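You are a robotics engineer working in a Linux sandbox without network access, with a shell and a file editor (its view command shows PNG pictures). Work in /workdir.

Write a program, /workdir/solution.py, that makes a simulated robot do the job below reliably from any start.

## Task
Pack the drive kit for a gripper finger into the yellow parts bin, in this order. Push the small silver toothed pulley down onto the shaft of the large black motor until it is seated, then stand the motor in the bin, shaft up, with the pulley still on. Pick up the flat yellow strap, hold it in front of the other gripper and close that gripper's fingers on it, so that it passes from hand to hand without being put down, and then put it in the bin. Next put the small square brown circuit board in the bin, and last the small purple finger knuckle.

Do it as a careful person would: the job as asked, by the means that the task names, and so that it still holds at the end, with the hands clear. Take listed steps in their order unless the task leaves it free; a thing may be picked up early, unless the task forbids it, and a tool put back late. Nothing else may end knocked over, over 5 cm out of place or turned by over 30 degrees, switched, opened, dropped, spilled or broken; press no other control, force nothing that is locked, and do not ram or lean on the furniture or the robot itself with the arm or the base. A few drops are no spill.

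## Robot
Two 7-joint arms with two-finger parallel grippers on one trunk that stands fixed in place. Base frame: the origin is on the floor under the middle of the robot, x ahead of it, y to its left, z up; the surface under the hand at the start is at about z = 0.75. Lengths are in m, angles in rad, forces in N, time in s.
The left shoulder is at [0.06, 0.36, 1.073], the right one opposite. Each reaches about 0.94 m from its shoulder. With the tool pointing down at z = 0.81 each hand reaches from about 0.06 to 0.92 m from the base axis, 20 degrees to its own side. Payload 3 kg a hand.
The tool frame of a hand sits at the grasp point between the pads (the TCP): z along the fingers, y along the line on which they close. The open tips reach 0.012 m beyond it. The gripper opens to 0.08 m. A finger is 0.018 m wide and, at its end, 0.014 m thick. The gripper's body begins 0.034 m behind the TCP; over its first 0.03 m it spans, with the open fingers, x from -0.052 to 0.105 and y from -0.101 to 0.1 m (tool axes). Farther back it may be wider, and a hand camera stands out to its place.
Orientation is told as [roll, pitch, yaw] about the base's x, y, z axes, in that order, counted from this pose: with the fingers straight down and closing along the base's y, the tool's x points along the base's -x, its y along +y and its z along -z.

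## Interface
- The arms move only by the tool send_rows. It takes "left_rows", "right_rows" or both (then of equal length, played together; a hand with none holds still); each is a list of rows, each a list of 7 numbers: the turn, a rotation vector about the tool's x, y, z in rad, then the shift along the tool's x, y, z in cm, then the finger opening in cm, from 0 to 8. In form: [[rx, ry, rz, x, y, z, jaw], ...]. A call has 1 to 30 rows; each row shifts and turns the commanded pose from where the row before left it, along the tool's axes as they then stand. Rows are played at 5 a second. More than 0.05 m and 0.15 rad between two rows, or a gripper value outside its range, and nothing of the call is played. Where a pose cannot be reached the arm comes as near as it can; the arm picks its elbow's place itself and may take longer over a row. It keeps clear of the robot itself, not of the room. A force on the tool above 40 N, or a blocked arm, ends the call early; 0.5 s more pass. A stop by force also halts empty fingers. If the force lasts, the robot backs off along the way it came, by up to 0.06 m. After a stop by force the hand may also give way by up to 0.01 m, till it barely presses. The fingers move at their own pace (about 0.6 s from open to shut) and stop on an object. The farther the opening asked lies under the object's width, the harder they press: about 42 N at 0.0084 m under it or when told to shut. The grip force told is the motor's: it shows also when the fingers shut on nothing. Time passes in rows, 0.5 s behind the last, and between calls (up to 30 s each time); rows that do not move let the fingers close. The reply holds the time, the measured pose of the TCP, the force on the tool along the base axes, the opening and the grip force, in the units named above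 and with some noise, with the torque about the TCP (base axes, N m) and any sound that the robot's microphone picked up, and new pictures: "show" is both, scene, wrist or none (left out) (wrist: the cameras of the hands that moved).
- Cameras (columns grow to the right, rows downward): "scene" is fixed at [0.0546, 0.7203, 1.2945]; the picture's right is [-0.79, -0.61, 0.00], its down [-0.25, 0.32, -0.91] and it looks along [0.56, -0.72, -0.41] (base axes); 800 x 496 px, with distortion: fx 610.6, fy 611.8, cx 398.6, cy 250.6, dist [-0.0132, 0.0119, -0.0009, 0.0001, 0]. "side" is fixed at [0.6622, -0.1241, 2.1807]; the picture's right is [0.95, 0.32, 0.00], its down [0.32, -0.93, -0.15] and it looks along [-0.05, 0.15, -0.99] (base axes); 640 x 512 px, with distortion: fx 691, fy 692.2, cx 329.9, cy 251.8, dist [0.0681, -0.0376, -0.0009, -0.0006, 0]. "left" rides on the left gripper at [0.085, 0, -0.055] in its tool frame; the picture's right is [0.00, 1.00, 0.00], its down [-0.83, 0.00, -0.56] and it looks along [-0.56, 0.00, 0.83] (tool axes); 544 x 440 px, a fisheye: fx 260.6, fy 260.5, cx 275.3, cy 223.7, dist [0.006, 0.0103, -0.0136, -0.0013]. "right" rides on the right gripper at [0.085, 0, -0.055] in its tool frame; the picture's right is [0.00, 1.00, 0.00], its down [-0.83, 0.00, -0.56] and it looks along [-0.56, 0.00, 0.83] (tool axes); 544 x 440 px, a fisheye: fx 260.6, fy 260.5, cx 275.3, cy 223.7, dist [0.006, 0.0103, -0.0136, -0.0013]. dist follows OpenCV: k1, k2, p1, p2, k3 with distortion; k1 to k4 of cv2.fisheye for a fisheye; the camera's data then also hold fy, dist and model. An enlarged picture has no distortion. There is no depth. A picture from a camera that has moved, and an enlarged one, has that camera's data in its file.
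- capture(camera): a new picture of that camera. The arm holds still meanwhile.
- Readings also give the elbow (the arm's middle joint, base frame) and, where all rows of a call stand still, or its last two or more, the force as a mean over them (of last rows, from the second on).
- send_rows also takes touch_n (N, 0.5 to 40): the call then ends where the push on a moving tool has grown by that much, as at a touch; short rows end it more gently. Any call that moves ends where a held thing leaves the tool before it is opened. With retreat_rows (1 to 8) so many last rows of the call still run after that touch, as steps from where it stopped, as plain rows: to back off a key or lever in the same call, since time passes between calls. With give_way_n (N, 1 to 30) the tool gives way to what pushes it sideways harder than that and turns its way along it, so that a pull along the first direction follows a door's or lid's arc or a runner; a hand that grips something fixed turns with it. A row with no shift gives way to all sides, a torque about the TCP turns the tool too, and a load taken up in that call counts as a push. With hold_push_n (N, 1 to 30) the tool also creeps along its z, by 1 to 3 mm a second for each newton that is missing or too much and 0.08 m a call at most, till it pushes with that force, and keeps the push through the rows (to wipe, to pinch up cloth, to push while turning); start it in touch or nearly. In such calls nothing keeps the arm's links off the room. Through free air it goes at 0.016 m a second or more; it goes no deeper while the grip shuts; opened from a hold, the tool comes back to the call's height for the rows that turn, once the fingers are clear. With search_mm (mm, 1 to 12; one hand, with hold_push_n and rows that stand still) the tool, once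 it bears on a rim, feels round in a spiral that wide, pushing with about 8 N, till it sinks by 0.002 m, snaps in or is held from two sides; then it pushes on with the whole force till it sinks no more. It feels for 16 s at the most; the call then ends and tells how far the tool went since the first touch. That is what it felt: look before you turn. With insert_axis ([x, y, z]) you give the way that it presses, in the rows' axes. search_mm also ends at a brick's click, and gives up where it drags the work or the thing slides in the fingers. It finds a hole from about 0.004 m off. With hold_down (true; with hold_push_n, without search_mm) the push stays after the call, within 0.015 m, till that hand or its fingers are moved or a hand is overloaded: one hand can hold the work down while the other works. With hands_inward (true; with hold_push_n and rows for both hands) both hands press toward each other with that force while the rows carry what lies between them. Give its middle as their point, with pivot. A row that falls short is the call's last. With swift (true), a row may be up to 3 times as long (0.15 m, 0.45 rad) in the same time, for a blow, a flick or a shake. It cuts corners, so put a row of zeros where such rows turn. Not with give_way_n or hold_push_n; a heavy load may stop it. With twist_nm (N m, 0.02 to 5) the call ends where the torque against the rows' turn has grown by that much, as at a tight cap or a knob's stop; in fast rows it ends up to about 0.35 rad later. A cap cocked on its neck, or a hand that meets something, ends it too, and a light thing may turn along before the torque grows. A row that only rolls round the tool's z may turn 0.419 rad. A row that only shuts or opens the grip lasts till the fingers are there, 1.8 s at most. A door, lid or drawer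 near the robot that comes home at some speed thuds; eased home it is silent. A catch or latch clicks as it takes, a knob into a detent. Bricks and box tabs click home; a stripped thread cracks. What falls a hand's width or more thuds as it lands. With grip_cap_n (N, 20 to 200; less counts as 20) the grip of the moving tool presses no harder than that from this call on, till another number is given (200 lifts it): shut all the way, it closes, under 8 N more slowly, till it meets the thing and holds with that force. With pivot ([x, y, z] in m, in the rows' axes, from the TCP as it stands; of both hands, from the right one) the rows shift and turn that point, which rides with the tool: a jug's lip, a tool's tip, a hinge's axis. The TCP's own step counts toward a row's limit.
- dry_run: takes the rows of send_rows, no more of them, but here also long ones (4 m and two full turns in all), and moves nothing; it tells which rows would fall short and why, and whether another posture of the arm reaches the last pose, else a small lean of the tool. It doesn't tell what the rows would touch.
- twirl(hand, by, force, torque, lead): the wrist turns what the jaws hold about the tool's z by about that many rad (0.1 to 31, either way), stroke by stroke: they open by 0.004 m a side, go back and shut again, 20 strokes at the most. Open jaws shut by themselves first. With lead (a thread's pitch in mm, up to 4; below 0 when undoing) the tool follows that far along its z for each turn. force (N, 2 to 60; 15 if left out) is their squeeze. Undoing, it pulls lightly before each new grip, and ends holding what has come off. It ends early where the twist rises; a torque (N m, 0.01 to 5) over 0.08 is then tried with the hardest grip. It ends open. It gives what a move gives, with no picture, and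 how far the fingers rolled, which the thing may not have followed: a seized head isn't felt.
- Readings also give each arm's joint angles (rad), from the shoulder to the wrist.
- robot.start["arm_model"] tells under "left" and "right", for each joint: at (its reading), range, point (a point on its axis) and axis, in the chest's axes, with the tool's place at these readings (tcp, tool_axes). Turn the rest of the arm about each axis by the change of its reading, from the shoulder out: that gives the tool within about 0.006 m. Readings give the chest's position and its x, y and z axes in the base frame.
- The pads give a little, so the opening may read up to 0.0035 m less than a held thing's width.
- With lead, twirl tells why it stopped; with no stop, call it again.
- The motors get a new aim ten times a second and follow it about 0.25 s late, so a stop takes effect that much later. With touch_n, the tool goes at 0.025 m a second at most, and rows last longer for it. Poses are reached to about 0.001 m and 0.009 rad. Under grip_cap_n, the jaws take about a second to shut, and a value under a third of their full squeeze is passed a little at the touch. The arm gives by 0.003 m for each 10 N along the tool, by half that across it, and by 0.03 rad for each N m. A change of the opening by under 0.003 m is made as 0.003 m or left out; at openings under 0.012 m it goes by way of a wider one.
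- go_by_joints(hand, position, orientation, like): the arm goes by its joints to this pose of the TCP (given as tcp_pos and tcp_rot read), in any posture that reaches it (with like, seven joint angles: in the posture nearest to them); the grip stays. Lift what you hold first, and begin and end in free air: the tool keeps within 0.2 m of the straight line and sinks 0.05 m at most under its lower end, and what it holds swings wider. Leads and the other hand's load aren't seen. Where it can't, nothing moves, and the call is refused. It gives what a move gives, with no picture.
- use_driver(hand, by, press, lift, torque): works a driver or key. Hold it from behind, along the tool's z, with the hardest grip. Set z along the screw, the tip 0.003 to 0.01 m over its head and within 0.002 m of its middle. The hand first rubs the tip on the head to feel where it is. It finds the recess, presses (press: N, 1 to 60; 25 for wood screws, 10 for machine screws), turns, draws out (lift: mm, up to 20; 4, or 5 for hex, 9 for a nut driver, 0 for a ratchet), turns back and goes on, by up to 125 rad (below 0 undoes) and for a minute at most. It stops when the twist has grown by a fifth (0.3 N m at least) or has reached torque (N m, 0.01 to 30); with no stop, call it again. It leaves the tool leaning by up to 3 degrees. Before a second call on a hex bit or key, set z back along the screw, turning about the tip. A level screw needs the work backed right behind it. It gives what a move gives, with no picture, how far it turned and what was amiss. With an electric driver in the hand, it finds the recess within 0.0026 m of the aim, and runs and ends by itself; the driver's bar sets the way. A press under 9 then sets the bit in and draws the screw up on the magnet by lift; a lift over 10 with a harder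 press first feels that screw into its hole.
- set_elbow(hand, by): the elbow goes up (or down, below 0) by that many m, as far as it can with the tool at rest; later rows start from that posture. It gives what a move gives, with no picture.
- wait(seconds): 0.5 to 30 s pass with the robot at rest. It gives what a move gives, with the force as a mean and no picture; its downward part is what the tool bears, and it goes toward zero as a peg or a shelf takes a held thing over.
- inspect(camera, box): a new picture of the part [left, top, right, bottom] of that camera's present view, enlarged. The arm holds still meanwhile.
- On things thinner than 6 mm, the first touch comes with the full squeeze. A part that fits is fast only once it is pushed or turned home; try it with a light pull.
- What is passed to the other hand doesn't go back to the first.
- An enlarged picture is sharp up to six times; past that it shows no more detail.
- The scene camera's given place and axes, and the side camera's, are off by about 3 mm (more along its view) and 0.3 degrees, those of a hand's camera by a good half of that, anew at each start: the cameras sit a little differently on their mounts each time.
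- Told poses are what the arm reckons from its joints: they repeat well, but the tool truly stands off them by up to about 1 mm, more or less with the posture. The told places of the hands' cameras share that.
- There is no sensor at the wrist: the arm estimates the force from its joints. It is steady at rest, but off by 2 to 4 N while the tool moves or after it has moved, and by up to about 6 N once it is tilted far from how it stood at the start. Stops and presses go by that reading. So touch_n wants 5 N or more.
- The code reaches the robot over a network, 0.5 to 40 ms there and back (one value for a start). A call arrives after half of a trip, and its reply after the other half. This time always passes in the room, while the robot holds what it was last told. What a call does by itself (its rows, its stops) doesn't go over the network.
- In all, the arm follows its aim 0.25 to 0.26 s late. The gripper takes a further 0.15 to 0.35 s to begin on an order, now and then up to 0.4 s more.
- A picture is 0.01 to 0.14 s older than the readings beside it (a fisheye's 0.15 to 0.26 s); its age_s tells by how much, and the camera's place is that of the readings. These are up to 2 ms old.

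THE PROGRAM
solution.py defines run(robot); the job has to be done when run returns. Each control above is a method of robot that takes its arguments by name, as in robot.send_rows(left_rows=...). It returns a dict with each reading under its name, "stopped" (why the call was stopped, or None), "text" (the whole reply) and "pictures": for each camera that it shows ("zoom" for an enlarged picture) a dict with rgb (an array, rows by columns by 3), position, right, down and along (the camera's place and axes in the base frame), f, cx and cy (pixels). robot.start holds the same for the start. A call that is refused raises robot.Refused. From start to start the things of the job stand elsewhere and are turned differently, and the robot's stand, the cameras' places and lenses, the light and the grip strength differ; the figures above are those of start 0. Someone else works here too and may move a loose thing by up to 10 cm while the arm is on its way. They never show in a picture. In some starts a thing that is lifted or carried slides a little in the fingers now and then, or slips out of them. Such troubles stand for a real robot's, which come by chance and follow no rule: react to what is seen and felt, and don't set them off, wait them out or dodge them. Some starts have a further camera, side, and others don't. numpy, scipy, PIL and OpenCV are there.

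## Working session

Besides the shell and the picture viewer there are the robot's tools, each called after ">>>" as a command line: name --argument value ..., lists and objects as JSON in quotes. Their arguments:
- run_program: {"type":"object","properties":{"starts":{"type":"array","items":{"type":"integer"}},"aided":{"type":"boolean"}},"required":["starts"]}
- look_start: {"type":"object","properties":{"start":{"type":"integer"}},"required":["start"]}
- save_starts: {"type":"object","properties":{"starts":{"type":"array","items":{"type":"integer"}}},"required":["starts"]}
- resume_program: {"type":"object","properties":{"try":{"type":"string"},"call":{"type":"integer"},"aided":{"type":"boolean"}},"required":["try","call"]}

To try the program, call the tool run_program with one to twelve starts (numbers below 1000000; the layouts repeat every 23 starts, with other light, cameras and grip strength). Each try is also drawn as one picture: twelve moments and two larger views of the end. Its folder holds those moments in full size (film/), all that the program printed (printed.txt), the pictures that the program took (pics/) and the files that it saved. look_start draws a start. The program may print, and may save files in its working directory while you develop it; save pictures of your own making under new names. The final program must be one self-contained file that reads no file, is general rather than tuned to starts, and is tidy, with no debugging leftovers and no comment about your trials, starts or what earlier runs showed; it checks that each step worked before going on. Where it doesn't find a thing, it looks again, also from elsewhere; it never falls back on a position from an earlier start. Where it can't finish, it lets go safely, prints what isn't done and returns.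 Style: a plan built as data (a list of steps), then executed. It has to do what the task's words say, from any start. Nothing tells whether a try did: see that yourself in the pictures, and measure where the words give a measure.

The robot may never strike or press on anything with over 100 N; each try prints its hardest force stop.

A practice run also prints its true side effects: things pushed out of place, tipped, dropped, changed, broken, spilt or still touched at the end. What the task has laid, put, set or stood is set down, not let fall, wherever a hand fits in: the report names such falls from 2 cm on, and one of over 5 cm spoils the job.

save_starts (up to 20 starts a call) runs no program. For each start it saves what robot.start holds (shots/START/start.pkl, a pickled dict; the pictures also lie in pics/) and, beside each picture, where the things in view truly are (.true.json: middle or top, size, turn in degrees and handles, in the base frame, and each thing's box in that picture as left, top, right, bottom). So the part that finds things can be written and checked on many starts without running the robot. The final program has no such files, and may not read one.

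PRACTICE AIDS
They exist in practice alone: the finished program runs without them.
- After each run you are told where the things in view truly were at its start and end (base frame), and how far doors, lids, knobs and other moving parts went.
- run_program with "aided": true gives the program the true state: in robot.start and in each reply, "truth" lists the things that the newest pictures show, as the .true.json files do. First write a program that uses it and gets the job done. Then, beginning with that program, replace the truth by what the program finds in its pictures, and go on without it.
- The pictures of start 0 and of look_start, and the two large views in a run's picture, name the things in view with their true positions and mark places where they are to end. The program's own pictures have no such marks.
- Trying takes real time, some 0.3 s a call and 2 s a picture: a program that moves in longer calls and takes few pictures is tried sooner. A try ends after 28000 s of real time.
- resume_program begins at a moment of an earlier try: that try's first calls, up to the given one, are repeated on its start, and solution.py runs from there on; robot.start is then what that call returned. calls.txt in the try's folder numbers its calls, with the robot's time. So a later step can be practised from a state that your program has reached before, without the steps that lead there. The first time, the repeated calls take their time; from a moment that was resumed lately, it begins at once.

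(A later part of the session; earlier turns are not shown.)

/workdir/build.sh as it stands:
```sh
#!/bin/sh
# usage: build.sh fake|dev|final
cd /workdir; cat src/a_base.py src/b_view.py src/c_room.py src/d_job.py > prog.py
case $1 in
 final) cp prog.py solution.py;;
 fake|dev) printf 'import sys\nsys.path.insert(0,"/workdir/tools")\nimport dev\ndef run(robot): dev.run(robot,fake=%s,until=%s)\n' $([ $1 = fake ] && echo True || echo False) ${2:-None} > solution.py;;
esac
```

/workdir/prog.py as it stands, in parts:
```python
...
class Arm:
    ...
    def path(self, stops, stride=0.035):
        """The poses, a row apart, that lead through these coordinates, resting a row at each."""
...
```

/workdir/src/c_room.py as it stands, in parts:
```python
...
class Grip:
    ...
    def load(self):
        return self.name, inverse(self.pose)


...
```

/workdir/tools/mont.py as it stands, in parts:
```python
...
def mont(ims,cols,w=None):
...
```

```bash
cd /workdir; cat src/d_job.py
```

```text
# ---------------------------------------------------------------- the job

def alike(pose, other, distance, angle):
    step = inverse(pose) @ other
    return np.linalg.norm(step[:3, 3]) < distance and Rotation.from_matrix(step[:3, :3]).magnitude() < angle


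class Job:
    """The robot, what is known of the bench, and the steps of the plan."""

    def __init__(self, robot):
        self.robot = robot
        self.arms = [Arm(name, robot.start) for name in ("left", "right")]
        self.room = Room()
        self.tint = {}
        self.put_away = set()
        self.receiver = {}

    def other(self, arm):
        return self.arms[arm is self.arms[0]]

    def holder(self, name):
        return next((arm for arm in self.arms if arm.load and arm.load[0] == name), None)

    # ------------------------------------------------------------ moving

    def note(self, reply):
        for arm in self.arms:
            arm.note(reply)
        return reply

    def play(self, paths, **options):
        """Send the arms along paths {arm: poses}. Gives the last reply; raises if a load is lost."""
        count = max(len(path) for path in paths.values())
        rows = {}
        for arm, path in paths.items():
            poses = np.array([arm.pose, *path, *[path[-1]] * (count - len(path))])
            steps = inverse(poses[:-1]) @ poses[1:]
            rows[f"{arm.name}_rows"] = np.column_stack([Rotation.from_matrix(steps[:, :3, :3]).as_rotvec(),
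                                                        100 * steps[:, :3, 3], [100 * arm.jaw] * count]).tolist()
        for first in range(0, count, 30):
            reply = self.note(self.robot.send_rows(**{key: part[first:first + 30] for key, part in rows.items()}, **options))
            if reply["stopped"]:
                break
        for arm in paths:
            if arm.load and arm.width < 0.003:
                name, arm.load = arm.load[0], None
                raise Trouble(f"the {name} slipped out of the {arm.name} hand")
        return reply

    def move(self, arm, *goals, stride=0.02, **options):
        """Go straight through these poses. Tells whether the hand got there without a stop."""
        return not self.play({arm: arm.path([arm.coordinates(goal) for goal in goals], stride)}, **options)["stopped"]

    def travel(self, arm, goal, alone=True):
        """Go to a pose by a clear way, once the other arm is out of the way."""
        if alone:
            self.park(self.other(arm))
        if not alike(arm.pose, goal, 0.003, 0.02):
            stopped = self.play({arm: self.room.route(arm, goal)})["stopped"]
            if not alike(arm.pose, goal, 0.015, 0.1):
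                raise Trouble(f"the {arm.name} hand did not get where it should: {stopped}")

    def park(self, arm):
        goal = tool(PARK[0], arm.side * PARK[1], PARK[2])
        if not alike(arm.pose, goal, 0.03, 0.2):
            self.travel(arm, goal, alone=False)
            easy = arm.postures([goal])[0][0]
            if abs(arm.joints - easy).max() > 0.5:
                self.note(self.robot.go_by_joints(hand=arm.name, position=goal[:3, 3].tolist(),
                                                  orientation=[0, 0, 0], like=easy.tolist()))

    def set_jaw(self, arm, opening):
        if opening != arm.jaw:
            arm.jaw = opening
            self.play({arm: [arm.pose]})

    def let_go(self, arm, opening):
        arm.load = None
        self.set_jaw(arm, opening)

    def shut_on(self, arm, grip):
        """Close the fingers and tell whether they have stopped on something of the right width."""
        self.set_jaw(arm, 0.0)
        if abs(arm.width + 0.001 - grip.width) > 0.004:
            self.set_jaw(arm, grip.opening)
            return False
        arm.load = grip.load
        return True

    def lower(self, arm, goal):
        """Come straight down to a pose, ready to stop at a touch. Gives the height still missing."""
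        above = raised(goal, max(arm.pose[2, 3] - goal[2, 3], 0.012))
        self.move(arm, above)
        if self.move(arm, raised(goal, 0.012), stride=0.005, touch_n=10):
            self.move(arm, goal, stride=0.002, touch_n=7)
        return arm.pose[2, 3] - goal[2, 3]

    def rise(self, arm, height):
        if not self.move(arm, raised(arm.pose, height)):
            raise Trouble(f"the {arm.name} hand was stopped on its way up")

    # ------------------------------------------------------------ looking

    def view(self, arm):
        return View(self.robot.capture(camera=arm.name)["pictures"][arm.name], self.tint.get(arm.name))

    def enlarge(self, arm, whole, points):
        """An enlarged picture of where the whole picture shows these points."""
        pixels = whole.project(points)
        middle = (pixels.min(0) + pixels.max(0)) / 2
        half = min(max(0.6 * np.ptp(pixels, axis=0).max() + 14, 45), whole.size.min() / 2 - 1)
        middle = np.clip(middle, half, whole.size - half)
        reply = self.robot.inspect(camera=arm.name, box=[int(edge) for edge in (*middle - half, *middle + half)])
        return View(reply["pictures"]["zoom"], whole.tint)

    def survey(self):
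        """Look the bench over from above with both hands: find the things and map the obstacles."""
        views = {arm: [] for arm in self.arms}
        self.play({arm: arm.path([arm.coordinates(raised(arm.pose, max(0, SURVEY[0][2] - arm.pose[2, 3])))])
                   for arm in self.arms})
        for x, y, z, *turn in SURVEY:
            yaw, pitch = np.radians(turn)
            self.play({arm: arm.path([arm.coordinates(tool(x, arm.side * y, z, -arm.side * yaw, pitch))])
                       for arm in self.arms})
            for arm in self.arms:
                views[arm].append(self.view(arm))
        self.tint = {arm.name: np.median([view.tint for view in views[arm]], 0) for arm in self.arms}
        views = [view for arm in self.arms for view in views[arm]]
        self.find_all(views)
        self.room.map_obstacles(views)

    def find_all(self, views):
        """Take the best candidate for every thing that should be on the table."""
        for name in SIZE:
            if self.holder(name) or name in self.put_away:
                continue
            found = []
            for score, guess in spot(name, views, (0.3, -0.6), (0.95, 0.62)):
                fit, pose = refine_standing(name, views, guess, bands=(0.008, 0.003) if name == "bin" else (0.003,))
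                found.append((score + fit, face_bin(views, pose) if name == "bin" else pose))
            score, pose = max(found, key=lambda candidate: candidate[0], default=(0, None))
            self.room.things.pop(name, None)
            if score > 0.5:
                self.room.things[name] = pose

    def locate(self, name):
        """Make sure that a thing's place is known, searching the bench again if it is not."""
        if name not in self.room.things:
            self.survey()
        if name not in self.room.things:
            raise Trouble(f"the {name} is nowhere to be seen")

    def look(self, arm, name):
        """Measure a thing anew from close by; it may have been moved."""
        whole = self.view(arm)
        expected = self.room.things.pop(name)
        if name == "bin":
            fit, pose = refine_standing(name, [whole], expected, bands=(0.004, 0.002))
            print("   bin", round(fit, 2), np.round((pose - expected)[:2, 3] * 1000, 1))
            self.room.things[name] = expected
            return
        for _, guess in spot(name, [whole], expected[:2, 3] - 0.15, expected[:2, 3] + 0.15, expected[2, 3])[:3]:
            _, guess = refine_standing(name, [whole], guess, bands=(0.003,))
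            close = self.enlarge(arm, whole, carry(guess, SURFACE[name]))
            fit, pose = refine_standing(name, [close], guess, bands=(0.002, 0.0007))
            print("   look", name, round(fit, 2))
            if fit > 0.4:
                self.room.things[name] = pose
                return
        raise Trouble(f"the {name} is not where it was")

    # ------------------------------------------------------------ taking and putting

    def choose_grasp(self, name, arms, onward):
        """The best (arm, grip) for a thing, counting what onward(arm, grip) says of the next move."""
        choices = grips(name)
        options = []
        for arm in arms:
            hovers = [raised(self.room.things[name] @ grip.pose, HOVER) for grip in choices]
            away = [0.0 if alike(arm.pose, hover, 0.012, 0.15) else 0.4 for hover in hovers]
            options += [(cost, arm, grip) for cost, grip in zip(grasp_costs(self.room, arm, choices) + away, choices)]
        best, known = (np.inf, None, None), {arm: {} for arm in arms}
        for cost, arm, grip in sorted(options, key=lambda option: option[0]):
            if cost + 0.3 >= best[0]:
                break
            if grip.style not in known[arm] and len(known[arm]) < 4:
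                known[arm][grip.style] = onward(arm, grip) if onward else 0.0
            total = cost + known[arm].get(grip.style, np.inf)
            if total < best[0]:
                best = total, arm, grip
        return best[1:]

    def take(self, name, arms, onward=None):
        """Pick a thing off the table with one of these arms, and give that arm."""
        self.locate(name)
        looked = None
        for _ in range(6):
            arm, grip = self.choose_grasp(name, arms, onward)
            if arm is None and onward is None:
                raise Trouble(f"no hand can get at the {name}")
            if arm is None:
                self.bring_near(name, arms)
                looked = None
                continue
            goal = self.room.things[name] @ grip.pose
            if looked is arm and alike(arm.pose, raised(goal, HOVER), 0.025, 0.3):
                break
            self.travel(arm, raised(goal, HOVER))
            self.look(arm, name)
            looked = arm
        else:
            raise Trouble(f"found no way to take the {name}")
        self.set_jaw(arm, grip.opening)
        missing = self.lower(arm, goal)
        if missing > 0.003 or not self.shut_on(arm, grip):
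            self.rise(arm, HOVER - missing)
            raise Trouble(f"the fingers missed the {name}")
        arm.load = name, inverse(arm.pose) @ self.room.things.pop(name)
        self.rise(arm, HOVER)
        self.look_at_load(arm)
        return arm

    def bring_near(self, name, arms):
        """Shift a thing to a free spot between the arms, when no hand can both take it and go on with it."""
        spots = [frame(x, y, TABLE, yaw=yaw) for x in (0.50, 0.56, 0.62) for y in np.arange(-0.15, 0.16, 0.05)
                 for yaw in (0, np.pi / 2)]
        room = self.room.distance(np.array([spot[:3, 3] + (0, 0, 0.01) for spot in spots]), (name,))
        spots = [spots[i] for i in np.argsort(-np.minimum(room, 0.14) + [0.1 * abs(spot[1, 3]) for spot in spots])[:8]]
        if alike(frame(*self.room.things[name][:3, 3]), frame(*spots[0][:3, 3]), 0.03, 1):
            raise Trouble(f"no hand can go on with the {name}")
        arm = self.take(name, arms)
        self.set_down(arm, spots)

    def set_down(self, arm, spots):
        """Put what the hand holds on the table, at the best of these frames."""
        name, held = arm.load
        opening = min(OPEN, arm.width + 0.016)
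        spots = [spot @ frame(yaw=yaw) for spot in spots for yaw in (0, np.pi)]
        goals = [spot @ inverse(held) for spot in spots]
        costs = approach_cost(self.room, arm, goals, [hand_points(opening)] * len(goals), ())
        best = np.argmin(costs + 0.05 * np.arange(len(goals)))
        if not np.isfinite(costs[best]):
            raise Trouble(f"found no place to put the {name} down")
        self.travel(arm, raised(goals[best], HOVER))
        self.lower(arm, raised(goals[best], -0.001))
        self.let_go(arm, opening)
        self.room.things[name] = spots[best]
        self.rise(arm, HOVER)

    # ------------------------------------------------------------ the steps

    def shaft_place(self, arm, load):
        """The best tool pose with the pulley seated on the shaft, as (cost, pose)."""
        seat = self.room.things["motor"] @ frame(z=BOSS_TOP)
        goals = [frame(*seat[:3, 3], yaw=yaw) @ inverse(load[1]) for yaw in np.arange(24) * np.pi / 12]
        costs = approach_cost(self.room, arm, goals, [hand_points(0.034)] * len(goals), ("motor", "pulley"), 0.06)
        costs += [0.3 * Rotation.from_matrix((inverse(arm.pose) @ goal)[:3, :3]).magnitude() for goal in goals]
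        return costs.min(), goals[costs.argmin()]

    def seat_pulley(self):
        """Push the pulley down the motor's shaft until it snaps home."""
        self.locate("motor")
        arm = self.holder("pulley") or self.take("pulley", self.arms, lambda arm, grip: self.shaft_place(arm, grip.load)[0])
        looked = False
        for _ in range(5):
            cost, goal = self.shaft_place(arm, arm.load)
            if not np.isfinite(cost):
                raise Trouble("the hand with the pulley cannot get over the motor")
            if looked and alike(arm.pose, raised(goal, 0.045), 0.015, 0.15):
                break
            self.travel(arm, raised(goal, 0.045))
            self.look(arm, "motor")
            self.look_at_load(arm)
            looked = True
        else:
            raise Trouble("the motor does not stay in its place")
        self.lower(arm, raised(goal, SHAFT_TOP - BOSS_TOP + 0.002))
        reply = self.play({arm: [arm.pose] * 10}, hold_push_n=30, search_mm=5, insert_axis=(-arm.pose[2, :3]).tolist())
        print("push", reply["stopped"], reply.get("heard"), arm.force, arm.pose[2, 3] - goal[2, 3], reply["text"][:400])
        self.let_go(arm, 0.034)
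        self.rise(arm, 0.06)
        self.put_away.add("pulley")
        self.check(arm, "pulley")

    def hand_over(self, name):
        """One hand holds the thing up before the other, which takes it by its free end."""
        takes = [Grip(name, yaw, SIZE[name][1], -0.004, shift=0.036) for yaw in (0, np.pi)]
        onward = lambda arm, grip: bin_place(self.room, self.other(arm), takes[0].load, 0.028)[0]
        giver = self.holder(name) or self.take(name, self.arms, onward)
        taker = self.other(giver)
        underside = frame(z=SIZE[name][2], roll=np.pi)
        fingers = inverse(giver.load[1])[:3, 3]
        options = []
        for take, spin in itertools.product(takes, np.arange(8) * np.pi / 4):
            held_at = frame(0.48, 0, 1.02, pitch=spin, roll=-giver.side * np.pi / 2)
            offer, accept = held_at @ inverse(giver.load[1]), held_at @ underside @ take.pose
            if abs((underside @ take.pose)[0, 3] - fingers[0]) > 0.028:
                strain = giver.postures([offer])[1][0] + taker.postures([accept])[1][0]
                turn = [abs(arm.coordinates(pose)[5] - arm.coordinates(arm.pose)[5]) for arm, pose in ((giver, offer), (taker, accept))]
                options.append((strain + 0.1 * turn[0] + 0.3 * turn[1], take, offer))
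        _, take, offer = min(options, key=lambda option: option[0])
        self.travel(giver, offer)

        def accept():
            return giver.pose @ giver.load[1] @ underside @ take.pose

        self.set_jaw(taker, take.opening)
        self.travel(taker, accept() @ frame(z=-0.09), alone=False)
        self.look_at_load(giver, taker)
        arrived = self.move(taker, accept() @ frame(z=-0.04)) and self.move(taker, accept(), stride=0.005, touch_n=10)
        if not (arrived and self.shut_on(taker, take)):
            self.move(taker, taker.pose @ frame(z=-0.09))
            raise Trouble(f"the {taker.name} hand missed the {name}")
        self.let_go(giver, take.opening)
        self.receiver[name] = taker
        self.move(giver, giver.pose @ frame(z=-0.08))
        self.park(giver)
        self.park(taker)

    def pack(self, name):
        """Put a thing in the bin and see that it is there."""
        def opening_for(width):
            return min(OPEN, width + 0.012)

        arms = [self.receiver[name]] if name in self.receiver else self.arms
        arm = self.holder(name) or self.take(
            name, arms, lambda arm, grip: bin_place(self.room, arm, grip.load, opening_for(grip.width))[0])
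        opening = opening_for(arm.width)
        looked = False
        for _ in range(5):
            _, goal = bin_place(self.room, arm, arm.load, opening)
            if goal is None:
                raise Trouble(f"the {arm.name} hand cannot bring the {name} into the bin")
            if looked and alike(arm.pose, bin_hover(goal), 0.03, 0.3):
                break
            self.travel(arm, bin_hover(goal))
            self.look(arm, "bin")
            self.look_at_load(arm)
            looked = True
        else:
            raise Trouble("the bin does not stay in its place")
        self.move(arm, bin_hover(goal))
        press = 0.003 if name == "motor" else 0.0
        missing = self.lower(arm, raised(goal, -press)) - press
        if missing > 0.006:
            self.move(arm, bin_hover(arm.pose))
            raise Trouble(f"the hand met something {100 * missing:.1f} cm above its place in the bin")
        placed = arm.pose @ arm.load[1]
        self.let_go(arm, opening)
        self.room.things[name] = frame(*placed[:2, 3], TABLE + BIN_FLOOR, yaw=yaw_of(placed))
        self.move(arm, bin_hover(arm.pose))
        self.put_away.add(name)
        self.check(arm, name)

    def finish(self):
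        for arm in self.arms:
            self.park(arm)


def run(robot):
    job = Job(robot)
    for number, (title, step, arguments) in enumerate(PLAN):
        for _ in range(ATTEMPTS):
            try:
                getattr(job, step)(*arguments)
                print("done:", title)
                break
            except (Trouble, robot.Refused) as trouble:
                print(f"{title}: {trouble}")
        else:
            print("NOT done:", "; ".join(title for title, _, _ in PLAN[number:]))
            break
    job.finish()
```

```bash
cd /workdir; cat tools/dev.py tools/mock.py tools/t4.py tools/ld.py tools/mont.py; ls runs
```

```text
"""Development harness: logs pictures with truth; optionally replaces perception by truth."""
import sys, pickle, time, importlib, traceback
import numpy as np
sys.path.insert(0,'/workdir')
NAMES={'large stepper motor':'motor','parts bin':'bin','yellow motor strap':'strap','brown prototype board':'board','small purple finger knuckle':'knuckle','toothed pulley':'pulley','large stepper motor shaft':'shaft'}
class Spy:
    def __init__(s,robot):
        s.r=robot; s.start=robot.start; s.Refused=robot.Refused; s.truth={}; s.log=[]; s.tag=''; s.t=0; s.job=None; s.n=0; s.absorb(robot.start); s.fresh=set()
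    def absorb(s,rep):
        s.fresh=set()
        for t in rep.get('truth',[]):
            if t['name'] in NAMES:
                n=NAMES[t['name']]; old=s.truth.get(n); s.truth[n]=t; s.fresh.add(n)
                held=s.job and (s.job.holder(n) or (n in('pulley','shaft') and s.job.holder('motor')))
                if old and not held and s.job and n in s.job.room.things and np.linalg.norm(np.subtract(old['centre'],t['centre']))>0.004 and np.linalg.norm(s.job.room.things[n][:2,3]-t['centre'][:2])>0.012:
                    print(f'   [{s.t:.0f}s #{s.n}] {n} is at',t['centre'],t.get('yaw'),t.get('tilt'),'was',old['centre'])
    def __getattr__(s,name):
        f=getattr(s.r,name)
        def call(**kw):
            rep=f(**kw); s.n+=1; s.t=rep.get('time_s',s.t)
            if rep.get('stopped') and 'as was asked' not in rep['stopped'] or rep.get('heard'): print(f'   [{s.t:.0f}s #{s.n}]',(rep.get('stopped') or '')[:130],rep.get('heard') or '')
            if rep.get('pictures'):
                s.absorb(rep)
                k,p=list(rep['pictures'].items())[0]
                j=s.job
                s.log.append(dict(tag=s.tag,n=s.n,cam=kw.get('camera'),kind=k,pic=p,truth={n:s.truth[n] for n in s.truth},fresh=set(s.fresh),t=s.t,
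                    arms={a.name:dict(pose=a.pose,load=a.load,width=a.width) for a in j.arms},things=dict(j.room.things),tint=dict(j.tint)))
            return rep
        return call
def true_pose(P,T,n):
    t=T[n]; c=np.array(t['centre']); yaw=np.radians(t.get('yaw',0))
    if n=='motor' : c[:2]-=0.0045*np.array([np.cos(yaw),np.sin(yaw)])
    if n=='motor' and 'shaft' in T and np.linalg.norm(c[:2]-T['shaft']['centre'][:2])<.003: c[:2]=(c[:2]+T['shaft']['centre'][:2])/2
    z=t['foot_top_z'][0] if 'foot_top_z' in t else .75
    return P.frame(c[0],c[1],z,yaw=yaw)
def run(robot,fake=False,until=None):
    import prog as P
    spy=Spy(robot); J=P.Job
    init=J.__init__
    def __init__(self,r): init(self,r); spy.job=self
    J.__init__=__init__
    def err(n,pose):
        if n not in spy.truth: return '?'
        t=true_pose(P,spy.truth,n); d=pose[:3,:3].T@(pose-t)[:3,3]*0+(pose-t)[:3,3]*1000; per=360/P.SYMMETRY[n] if n!='bin' else 360
        a=(np.degrees(P.yaw_of(pose)-P.yaw_of(t))+per/2)%per-per/2
        return f'{n}[{d[0]:.1f} {d[1]:.1f} {a:.0f}]'
    if fake:
        def look_at_load(self,arm,watcher=None):
            name,held=arm.load; spy.tag='load '+name
            for a in [arm]+([watcher] if watcher else []):
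                w=self.view(a); self.enlarge(a,w,P.carry(arm.pose@held,P.SURFACE[name]))
            t=spy.truth[name]; c=P.carry(P.inverse(arm.pose),t['centre']); e=P.carry(held,(0,0,P.SIZE[name][2]/2))
            if np.linalg.norm(c-e)>(0.0065 if name=='motor' else 0.002): print(f'   [{spy.t:.0f}s] in hand',name,np.round((c-e)*1000,1),'tilt',t.get('tilt'))
        def check(self,arm,name):
            spy.tag='check '+name; w=self.view(arm); n='motor' if name=='pulley' else name
            self.enlarge(arm,w,P.carry(self.room.things[n],P.SURFACE[n]))
            t=spy.truth[name]; print('   check',name,np.round(P.carry(P.inverse(true_pose(P,spy.truth,'shaft' if 0 else 'motor' if name=='pulley' else 'bin')),t['centre']),3),t.get('tilt'),t['foot_top_z'])
        J.look_at_load,J.check=look_at_load,check
    for m in ('look','look_at_load','survey','check'):
        def wrap(f,m=m):
            def g(self,*a,**k):
                old=spy.tag; spy.tag={'look':lambda:'look '+a[1],'check':lambda:'check '+a[1],'look_at_load':lambda:'load '+a[0].load[0]}.get(m,lambda:m)()
                try:
                    r=f(self,*a,**k)
                    if spy.truth and m=='survey': print('   survey',*[err(n,p) for n,p in self.room.things.items()])
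                    if spy.truth and m=='look' and a[1]!='bin': print('      ',a[0].name,err(a[1],self.room.things[a[1]]))
                    return r
                finally: spy.tag=old
            return g
        setattr(J,m,wrap(getattr(J,m)))
    if until: del P.PLAN[until:]
    t0=time.time(); c0=time.process_time()
    try: P.run(spy)
    except Exception: traceback.print_exc(file=sys.stdout)
    finally:
        pickle.dump(spy.log,open('log.pkl','wb')); print(f'sim {spy.t:.0f}s real {time.time()-t0:.0f}s cpu {time.process_time()-c0:.0f}s calls {spy.n}')
"""Kinematic mock: runs the plan on every layout with true places and a shifted real obstacle map."""
import sys; sys.path.insert(0,'/workdir/tools')
from ld import *
from summ import truth
import warnings; warnings.simplefilter('ignore')
import os, io, contextlib, traceback
from scipy import ndimage
Rot=P.Rotation
if not os.path.exists('/workdir/v/gap.npy'):
    V,T=survey('010_start107')
    class R: start=pickle.load(open('/workdir/shots/0/start.pkl','rb'))
    j=P.Job(R); j.find_all(V); j.room.map_obstacles(V); np.save('/workdir/v/gap.npy',j.room.gap)
GAP=np.load('/workdir/v/gap.npy')
class Mock:
    class Refused(Exception): pass
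    def __init__(s,st):
        s.start=st; s.a={n:P.Arm(n,st) for n in('left','right')}; s.t=0; s.job=None; s.minc=1; s.calls=0; s.w={'left':.08,'right':.08}
    def reply(s,**k):
        r=dict(stopped=None,text='',time_s=s.t,**k)
        for n,a in s.a.items():
            r[n+'_tcp_pos']=a.pose[:3,3]; r[n+'_tcp_rot']=Rot.from_matrix((a.pose@P.FINGERS_DOWN)[:3,:3]).as_euler('xyz'); r[n+'_joint angles']=a.joints; r[n+'_grip_width']=s.w[n]; r[n+'_force']=[0,0,0]
        return r
    def send_rows(s,left_rows=None,right_rows=None,**kw):
        s.calls+=1; out={}
        for n,rows in(('left',left_rows),('right',right_rows)):
            if not rows: continue
            a=s.a[n]; assert len(rows)<=30
            for r in rows:
                assert np.linalg.norm(r[:3])<=.15 and np.linalg.norm(r[3:6])<=5 and 0<=r[6]<=8,r
                S=np.eye(4); S[:3,:3]=Rot.from_rotvec(r[:3]).as_matrix(); S[:3,3]=np.array(r[3:6])/100
                a.pose=a.pose@S; q,ok=a.solve(a.joints[None],a.pose[None],4); a.joints=q[0]
                if not ok[0]: print('  !! unreachable',n,np.round(a.pose[:3,3],3),np.round(a.joints,2))
                s.t+=.2
            if 'search_mm' in kw: a.pose=P.raised(a.pose,-.019); out['heard']='snap'
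            s.w[n]=r[6]/100 if r[6] else (s.w[n] if s.job.arms[n=='right'].load else s.expect-.001)
        s.t+=.5
        return s.reply(**out)
    def go_by_joints(s,hand,position,orientation,like):
        a=s.a[hand]; a.joints=np.array(like); a.pose=a.forward(a.joints[None])[2][0]; print('  reset',hand); return s.reply()
def trial(layout,seed=None,verbose=False):
    T=truth(layout); T={dev.NAMES[k]:v for k,v in T.items() if k in dev.NAMES}|{'head':T['camera head']}
    shift=np.array(T['head']['centre'][:2])-(.793,-.314)
    things={n:dev.true_pose(P,T,n) for n in P.SIZE if n in T}; things['pulley']=P.frame(.630+shift[0],-.150+shift[1],.75)
    m=Mock(pickle.load(open(f'/workdir/shots/{layout}/start.pkl','rb')))
    gap=ndimage.shift(GAP,(shift[0]/.008,shift[1]/.008,0),order=1,mode='nearest')
    note=''
    if seed is not None:
        rng=np.random.default_rng(seed); room=P.Room(); room.gap=gap; room.things=things
        for _ in range(100):
            n=rng.choice(['motor','pulley','strap','board','knuckle']); a=rng.uniform(0,6.3); d=rng.uniform(.04,.1)
            new=P.frame(d*np.cos(a),d*np.sin(a))@things[n]@P.frame(yaw=rng.uniform(-.5,.5))
            if room.distance(P.carry(new,P.SURFACE[n]),(n,)).min()>.03 and not room.in_bin(new) and new[0,3]>.42+shift[0]+.0: things[n]=new; note=f'moved {n} to {np.round(new[:2,3],3)}'; break
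    class J(P.Job):
        def __init__(s,r): super().__init__(r); m.job=s
        def survey(s):
            x,y,z,*_=P.SURVEY[-1]
            s.play({a:a.path([a.coordinates(P.tool(x,a.side*y,z))]) for a in s.arms}); s.room.things=dict(things); s.room.gap=gap
        def look(s,*a): pass
        def look_at_load(s,*a): pass
        def check(s,arm,name):
            if name!='pulley':
                L=P.inverse(s.room.things['bin'])@s.room.things[name]; print(f'  {name} {arm.name[0]} ({L[0,3]*1000:.0f},{L[1,3]*1000:.0f}) f{s.fall*1000:.0f}',end=';')
        def let_go(s,arm,o):
            if arm.load: s.fall=P.carry(arm.pose@arm.load[1],P.SURFACE[arm.load[0]])[:,2].min()-.754
            super().let_go(arm,o)
        def shut_on(s,arm,grip):
            m.expect=grip.width
            if grip.pose[2,3]>.011:
                c=s.room.clearance([arm.pose],P.hand_points(grip.opening),(grip.name,))[0]
                if c<.008 or grip.style[3]: print(f'  [{grip.name} clear {c*1000:.0f} pitch {np.degrees(grip.style[3]):.0f}]',end='')
            return super().shut_on(arm,grip)
        def bring_near(s,name,*a): print('  RELAY',name,end=''); super().bring_near(name,*a)
    old=P.Job; P.Job=J; buf=io.StringIO(); t0=time.time()
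    try:
        with contextlib.redirect_stdout(buf):
            try: P.run(m)
            except Exception: traceback.print_exc(file=sys.stdout)
    finally: P.Job=old
    txt=' '.join(l.split('done:')[0].split('push None')[0] if not l.startswith('NOT') else 'NOT DONE' for l in buf.getvalue().splitlines())
    print(layout,note,f'{m.t:.0f}s cpu {time.time()-t0:.0f}s',' '.join(txt.split())[:420],flush=True)
if __name__=='__main__':
    seed=int(sys.argv[1])
    for l in map(int,sys.argv[2:]): trial(l,None if seed<0 else seed*100+l)
import sys; sys.path.insert(0,'/workdir/tools')
from ld import *
from summ import truth
V,T=survey(sys.argv[1])
class R: start=pickle.load(open('shots/0/start.pkl','rb')); Refused=Exception
j=P.Job(R); j.find_all(V); j.room.map_obstacles(V); room=j.room
def show():
  print({n:np.round(p[:2,3],3).tolist()+[round(np.degrees(P.yaw_of(p)))] for n,p in room.things.items()})
  out=[]
  for k in P.grips('pulley'):
    pose=room.things['pulley']@k.pose; S=P.hand_points(k.opening)
    D=np.array([room.distance(P.carry(P.raised(pose,h),S),('pulley',)) for h in np.linspace(0,.1,6)]); i=np.unravel_index(D.argmin(),D.shape)
    out.append((D.min(),round(np.degrees(P.yaw_of(pose@P.FINGERS_DOWN))),np.round(k.style,3).tolist(),i[0],np.round(S[i[1]],3).tolist(),[round(a.postures([pose])[1][0],1) for a in j.arms],np.round(room.arm_clearance(j.arms[1],j.arms[1].postures([pose])[0]),3)))
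  for o in sorted(out,key=lambda o:-o[0])[:7]: print(round(o[0]*1000,1),*o[1:])
show()
T=truth(17); T={dev.NAMES[k]:v for k,v in T.items() if k in dev.NAMES}
room.things={n:dev.true_pose(P,T,n) for n in P.SIZE if n in T}; room.things['pulley']=P.frame(.63,-.05,.75); room.gap=P.ndimage.shift(room.gap,(0,12.5,0),order=1,mode='nearest')
show()
import sys; sys.path.insert(0,'/workdir'); sys.path.insert(0,'/workdir/tools')
import prog as P, numpy as np, pickle, time, cv2, dev, glob
from mont import mont
def survey(run):
    log=pickle.load(open(f'/workdir/runs/{run}/log.pkl','rb'))
    if isinstance(log[0],tuple):
        T={}
        for t,r in log:
            for x in r.get('truth',[]):
                if x['name'] in dev.NAMES: T[dev.NAMES[x['name']]]=x
        return [P.View(list(r['pictures'].values())[0]) for t,r in log if t=='survey'],T
    E=[e for e in log if e['kind']!='zoom'][:16]
    T=dict(E[-1]['truth'])
    for e in log:
        if 'pulley' in e['truth'] and 'pulley' not in T: T['pulley']=e['truth']['pulley']
    return [P.View(e['pic']) for e in E],T
import sys,cv2,numpy as np
def mont(ims,cols,w=None):
    h=max(i.shape[0] for i in ims); W=max(i.shape[1] for i in ims)
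    rows=(len(ims)+cols-1)//cols
    o=np.zeros((rows*h,cols*W,3),np.uint8)
    for k,i in enumerate(ims):
        if i.ndim==2: i=cv2.cvtColor(i,cv2.COLOR_GRAY2BGR)
        o[k//cols*h:k//cols*h+i.shape[0],k%cols*W:k%cols*W+i.shape[1]]=i
    if w: o=cv2.resize(o,(w,int(o.shape[0]*w/o.shape[1])),interpolation=cv2.INTER_AREA)
    return o
if __name__=='__main__':
    out,cols,w=sys.argv[1],int(sys.argv[2]),int(sys.argv[3])
    ims=[]
    for f in sys.argv[4:]:
        i=cv2.imread(f); cv2.putText(i,f[-32:],(3,14),0,0.5,(0,0,255),1); ims.append(i)
    cv2.imwrite(out,mont(ims,cols,w or None))
003_start4
004_start4
005_start4
006_start4
007_start4
008_start100
008_start101
008_start102
008_start103
008_start104
008_start105
009_start106
009_start107
010_start107
011_start107
```

```bash
cd /workdir; ./build.sh fake; cat solution.py
```

```text
import sys
sys.path.insert(0,"/workdir/tools")
import dev
def run(robot): dev.run(robot,fake=True,until=None)
```

>>> run_program --starts '[50,51]' --aided true

```text
start 50: the program ran to its end; ended at 314 s after 170 calls; force stops 0; side effects: none; picture: runs/012_start50/film.png
truly, at the start (base frame, m): large stepper motor shaft middle [0.556, -0.133, 0.809], turned to -0.0 degrees (shut 0.0, open 360.0); large stepper motor middle [0.553, -0.136, 0.775], turned -130.0 degrees; spares bin top [0.645, 0.244, 0.754], turned 31.0 degrees; yellow motor strap middle [0.596, -0.025, 0.752], turned 8.0 degrees; parts bin middle [0.645, 0.244, 0.812], turned 31.0 degrees; brown prototype board middle [0.71, -0.117, 0.752], turned -122.0 degrees; small purple finger knuckle middle [0.442, 0.053, 0.756], turned -135.0 degrees; boom forearm middle [0.667, -0.408, 1.056], turned to 0.0 degrees (shut 0.0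, open 25.0); boom signal wire middle [0.685, -0.333, 0.98]; boom servo wire middle [0.697, -0.338, 0.966]; boom video cable middle [0.731, -0.344, 0.98]; camera head middle [0.793, -0.263, 1.034], turned to 0.0 degrees (shut 0.0, open 40.0); boom upper link middle [0.662, -0.439, 0.987], turned to -0.0 degrees (shut 0.0, open 20.0); camera head lead middle [0.776, -0.312, 1.01]; press lever middle [0.766, 0.53, 1.031], turned to -0.0 degrees (shut 0.0, open 125.0); lens focus ring middle [0.822, -0.227, 1.041], turned to 0.0 degrees (shut 0.0, open 120.0)
truly, at the end (base frame, m): large stepper motor middle [0.632, 0.23, 0.779], turned 121.0 degrees; spares bin top [0.645, 0.244, 0.754], turned 31.0 degrees; yellow motor strap middle [0.69, 0.202, 0.756], turned -150.0 degrees; parts bin middle [0.645, 0.244, 0.812], turned 31.0 degrees; brown prototype board middle [0.691, 0.251, 0.756], turned 130.0 degrees; small purple finger knuckle middle [0.73, 0.2, 0.761], turned 28.0 degrees; bottle cap middle [0.46, -0.7, 0.966], turned 90.0 degrees; boom forearm middle [0.667, -0.408, 1.056], turned to 0.0 degrees (shut 0.0, open 25.0); boom upper link middle [0.662, -0.439, 0.987], turned to -0.0 degrees (shut 0.0, open 20.0); water bottle middle [0.46, -0.7, 0.854], turned 90.0 degrees; boom signal wire middle [0.685, -0.333, 0.98]; boom servo wire middle [0.697, -0.338, 0.966]; boom video cable middle [0.731, -0.344, 0.98]; press lever middle [0.766, 0.53, 1.031], turned to -0.0 degrees (shut 0.0, open 125.0)
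truly, parts that move: large stepper motor shaft turns from 0 (shut) to 360 (open) degrees: -0 at the start, -0 to 1.1 on the way, 1.1 at the end; boom forearm turns from 0 (shut) to 25 (open) degrees: 0 at the start, 0 to 0 on the way, 0 at the end; camera head turns from 0 (shut) to 40 (open) degrees: 0 at the start, 0 to 0 on the way, 0 at the end; boom upper link turns from 0 (shut) to 20 (open) degrees: -0 at the start, -0 to -0 on the way, -0 at the end; press lever turns from 0 (shut) to 125 (open) degrees: -0 at the start, -0 to -0 on the way, -0 at the end; lens focus ring turns from 0 (shut) to 120 (open) degrees: 0 at the start, 0 to 0 on the way, 0 at the end; boom turntable turns from 0 (shut) to 20 (open) degrees: -0 at the start, -0 to -0 on the way, -0 at the end; press ram slides from 0 (shut) to 34 (open) mm: 0 at the start, 0 to 0 on the way, 0 at the end
   survey bin[-0.0 3.0 -0] motor[-0.2 1.9 14] ? strap[0.5 1.6 0] board[0.7 1.9 1] knuckle[2.1 3.6 3]
done: survey the bench
   look pulley 0.8
       right pulley[-0.4 1.2 2]
   look motor 0.57
       right motor[-0.5 -0.1 4]
   [67s #46] stopped in row 10 (right hand): it sank and bears again, or is held from two sides; the commanded pose is now the measured one snap
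push stopped in row 10 (right hand): it sank and bears again, or is held from two sides; the commanded pose is now the measured one snap [-2.  -0.3  2.3] -0.0010000000000000009 time_s: 67.4
left_tcp_pos: [0.3397, 0.4591, 1.1192]
left_tcp_rot: [0.002, -0.003, 0.002]
left_force: [0.0, 0.2, 1.2]
left_mean force: [0.56, -0.49, 0.58]
left_ft_torque: [0.06, -0.12, 0.05]
left_grip_width: 0.0799
left_grasp_force: 0.0
left_joint angles: [0.086, -0.909, -0.335, 2.67, -0.271, 1.356, -0.066]
left_elbow: [-0.1391, 0.4041, 1.328]
right_tcp_pos: [0.5554, -0.1327, 0.8184]
right_tcp_rot:
   check pulley [0.   0.   0.06] 0 [0.802, 0.818]
done: seat the pulley on the motor's shaft
   look motor 0.45
       left motor[4.3 -1.8 -1]
   bin 0.3 [-6.2 -3. ]
   check motor [-0.018 -0.005  0.029] 0 [0.754, 0.805]
done: stand the motor in the bin
   look strap 0.73
       right strap[0.2 2.0 0]
done: pass the strap from hand to hand
   bin 0.4 [ 1.5 -1.2]
   check strap [ 0.017 -0.059  0.006] 180 [0.754, 0.758]
done: put the strap in the bin
   look board 0.71
       left board[-0.8 1.2 1]
   bin 0.31 [0.2 2.4]
   check board [ 0.043 -0.018  0.006] 0 [0.754, 0.758]
done: put the circuit board in the bin
   look knuckle 0.6
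       left knuckle[0.2 -1.4 1]
   bin 0.34 [0.6 1.6]
   [309s #168] knuckle is at [0.73, 0.2, 0.761] 28.0 90 was [0.713, 0.212, 0.945]
   check knuckle [ 0.05  -0.081  0.011] 90 [0.754, 0.768]
done: put the knuckle in the bin
sim 314s real 426s cpu 55s calls 170

start 51: the program ran to its end; ended at 325 s after 169 calls; force stops 0; side effects: none; picture: runs/012_start51/film.png
truly, at the start (base frame, m): large stepper motor shaft middle [0.754, -0.034, 0.809], turned to -0.0 degrees (shut 0.0, open 360.0); large stepper motor middle [0.75, -0.036, 0.775], turned -149.0 degrees; spares bin top [0.732, 0.162, 0.754], turned -5.0 degrees; yellow motor strap middle [0.642, -0.237, 0.752], turned -159.0 degrees; parts bin middle [0.732, 0.162, 0.812], turned -5.0 degrees; brown prototype board middle [0.562, 0.125, 0.752], turned -171.0 degrees; small purple finger knuckle middle [0.492, 0.444, 0.756], turned -179.0 degrees; boom signal wire middle [0.735, -0.283, 0.98]; boom forearm middle [0.717, -0.358, 1.056], turned to 0.0 degrees (shut 0.0, open 25.0); boom servo wire middle [0.747, -0.288, 0.966]; boom video cable middle [0.781, -0.294, 0.98]; camera head middle [0.843, -0.213, 1.034], turned to 0.0 degrees (shut 0.0, open 40.0); camera head lead middle [0.826, -0.262, 1.01]; boom upper link middle [0.712, -0.389, 0.987], turned to -0.0 degrees (shut 0.0, open 20.0); lens focus ring middle [0.872, -0.177, 1.041], turned to 0.0 degrees (shut 0.0, open 120.0); boom turntable middle [0.757, -0.299, 0.852], turned to -0.0 degrees (shut 0.0, open 20.0)
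truly, at the end (base frame, m): large stepper motor shaft middle [0.702, 0.152, 0.813], turned to 0.0 degrees (shut 0.0, open 360.0); large stepper motor middle [0.706, 0.152, 0.779], turned -5.0 degrees; spares bin top [0.732, 0.162, 0.754], turned -5.0 degrees; yellow motor strap middle [0.735, 0.1, 0.756], turned 176.0 degrees; parts bin middle [0.732, 0.162, 0.812], turned -5.0 degrees; brown prototype board middle [0.763, 0.099, 0.758], turned -7.0 degrees; small purple finger knuckle middle [0.771, 0.096, 0.766], turned -6.0 degrees; bottle cap middle [0.51, -0.65, 0.966], turned 90.0 degrees; water bottle middle [0.51, -0.65, 0.854], turned 90.0 degrees; boom forearm middle [0.717, -0.358, 1.056], turned to 0.0 degrees (shut 0.0, open 25.0); boom upper link middle [0.712, -0.389, 0.987], turned to -0.0 degrees (shut 0.0, open 20.0)
truly, parts that move: large stepper motor shaft turns from 0 (shut) to 360 (open) degrees: -0 at the start, -0 to -0 on the way, 0 at the end; boom forearm turns from 0 (shut) to 25 (open) degrees: 0 at the start, 0 to 0 on the way, 0 at the end; camera head turns from 0 (shut) to 40 (open) degrees: 0 at the start, 0 to 0 on the way, 0 at the end; boom upper link turns from 0 (shut) to 20 (open) degrees: -0 at the start, -0 to -0 on the way, -0 at the end; lens focus ring turns from 0 (shut) to 120 (open) degrees: 0 at the start, 0 to 0 on the way, 0 at the end; boom turntable turns from 0 (shut) to 20 (open) degrees: -0 at the start, -0 to -0 on the way, -0 at the end; press lever turns from 0 (shut) to 125 (open) degrees: -0 at the start, -0 to -0 on the way, -0 at the end; gear motor shaft turns from 0 (shut) to 360 (open) degrees: 0 at the start, 0 to 0 on the way, 0 at the end
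   survey bin[-0.4 -0.4 0] motor[-2.2 -0.0 18] ? strap[-1.1 -0.7 1] board[-2.1 0.2 0] knuckle[-2.6 2.1 1]
done: survey the bench
   look pulley 0.86
       right pulley[-2.6 -1.6 -1]
   [59s] in hand pulley [-3.1 -0.9 -0.6] tilt 0
   look motor 0.5
       right motor[-3.5 -4.1 10]
   [61s] in hand pulley [-3.5 -0.8  0.8] tilt 0
   [72s #46] stopped in row 10 (right hand): it sank and bears again, or is held from two sides; the commanded pose is now the measured one snap
push stopped in row 10 (right hand): it sank and bears again, or is held from two sides; the commanded pose is now the measured one snap [1.7 0.2 3.8] -0.0017000000000000348 time_s: 71.8
left_tcp_pos: [0.34, 0.4596, 1.1185]
left_tcp_rot: [0.0, -0.003, 0.0]
left_force: [-0.3, 0.4, 1.5]
left_mean force: [0.04, -0.73, 0.72]
left_ft_torque: [0.13, -0.02, 0.06]
left_grip_width: 0.0799
left_grasp_force: 0.0
left_joint angles: [0.084, -0.908, -0.337, 2.67, -0.269, 1.354, -0.072]
left_elbow: [-0.1379, 0.4041, 1.3292]
right_tcp_pos: [0.7499, -0.0388, 0.818]
right_tcp_rot: [0.0
   check pulley [0.   0.   0.06] 0 [0.802, 0.818]
done: seat the pulley on the motor's shaft
   look motor 0.62
       left motor[-0.9 2.0 0]
   bin 0.31 [-3.1  6.4]
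   check motor [-0.025 -0.012  0.029] 0 [0.754, 0.805]
done: stand the motor in the bin
   look strap 0.72
       right strap[-0.6 -1.0 1]
done: pass the strap from hand to hand
   bin 0.31 [-0.5  7.7]
   check strap [ 0.008 -0.062  0.006] 180 [0.754, 0.758]
done: put the strap in the bin
   look board 0.69
       left board[-1.2 -0.3 0]
   bin 0.29 [1.2 8. ]
   check board [ 0.036 -0.06   0.008] 0 [0.755, 0.76]
done: put the circuit board in the bin
   look knuckle 0.71
       left knuckle[-1.7 -0.3 0]
   bin 0.28 [1.3 8.7]
   check knuckle [ 0.045 -0.062  0.016] 0 [0.76, 0.772]
done: put the knuckle in the bin
sim 325s real 438s cpu 57s calls 169
```

View /workdir/runs/012_start50/film.png

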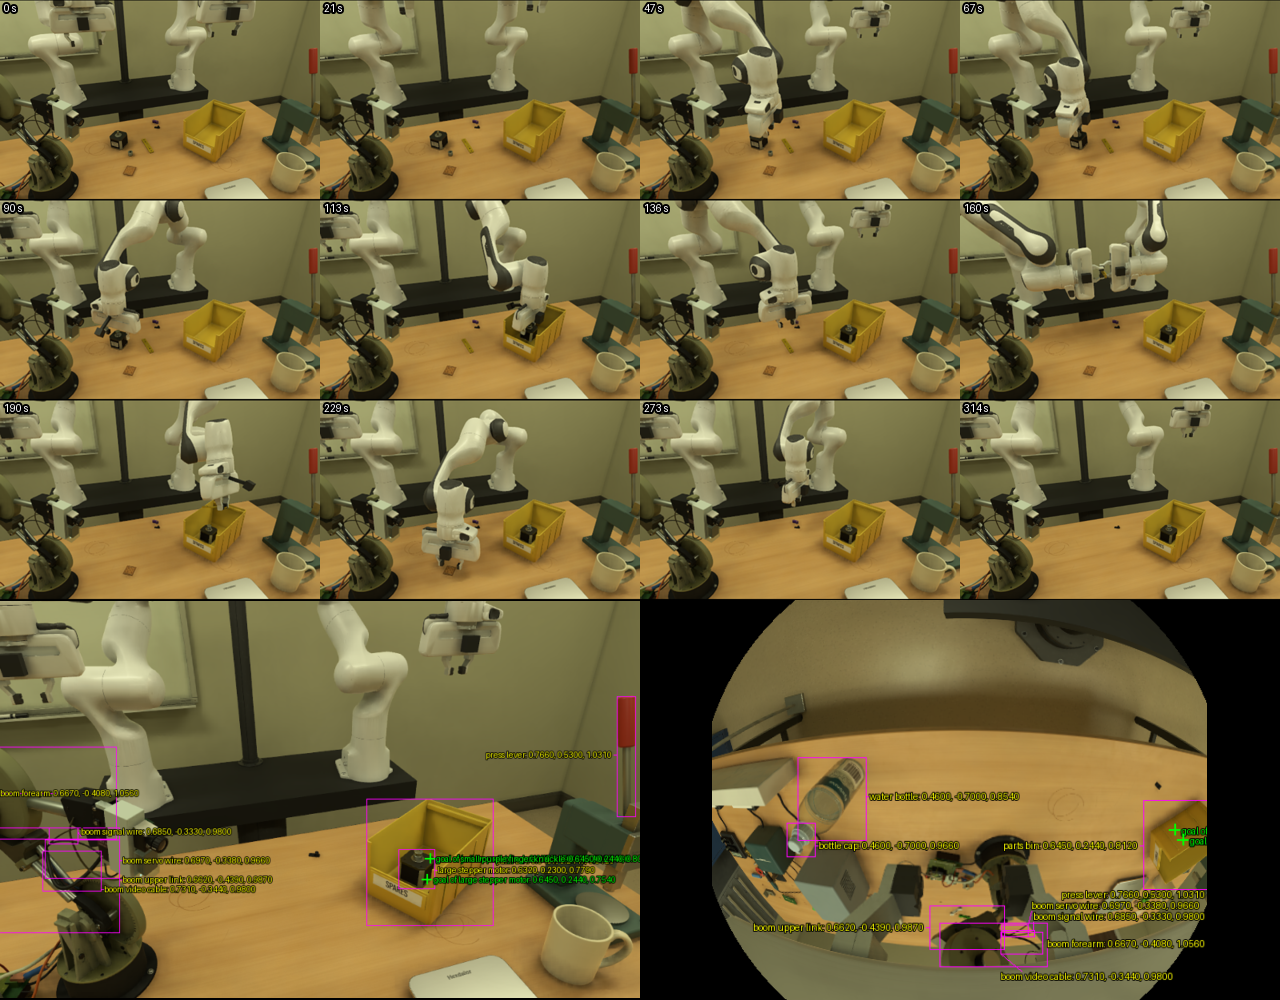

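```bash
cd /workdir; cat > tools/show.py <<'E'
"""show.py OUT COLS WIDTH TAGPREFIX KIND runs..."""
import sys; sys.path.insert(0,'/workdir/tools')
from ld import *
out,cols,w,tag,kind=sys.argv[1:6]; ims=[]
for r in sys.argv[6:]:
    for i,e in enumerate(pickle.load(open(f'/workdir/runs/{r}/log.pkl','rb'))):
        if any(e['tag'].startswith(t) for t in tag.split(',')) and (kind=='all' or (e['kind']=='zoom')==(kind=='zoom')):
            im=np.ascontiguousarray(e['pic']['rgb'][...,::-1]); s=440/im.shape[0]; im=cv2.resize(im,None,fx=s,fy=s,interpolation=cv2.INTER_AREA)
            cv2.putText(im,f"{r[4:]} {i} {e['tag']} {e['cam'][0]}",(3,20),0,0.7,(0,0,255),2); ims.append(im)
print(len(ims)); cv2.imwrite(out,mont(ims,int(cols),int(w)))
E
python tools/show.py v/a.png 5 1700 load zoom 012_start50 012_start51; python tools/show.py v/b.png 4 1700 "check,look bin" all 012_start50
```

```text
24
14
```

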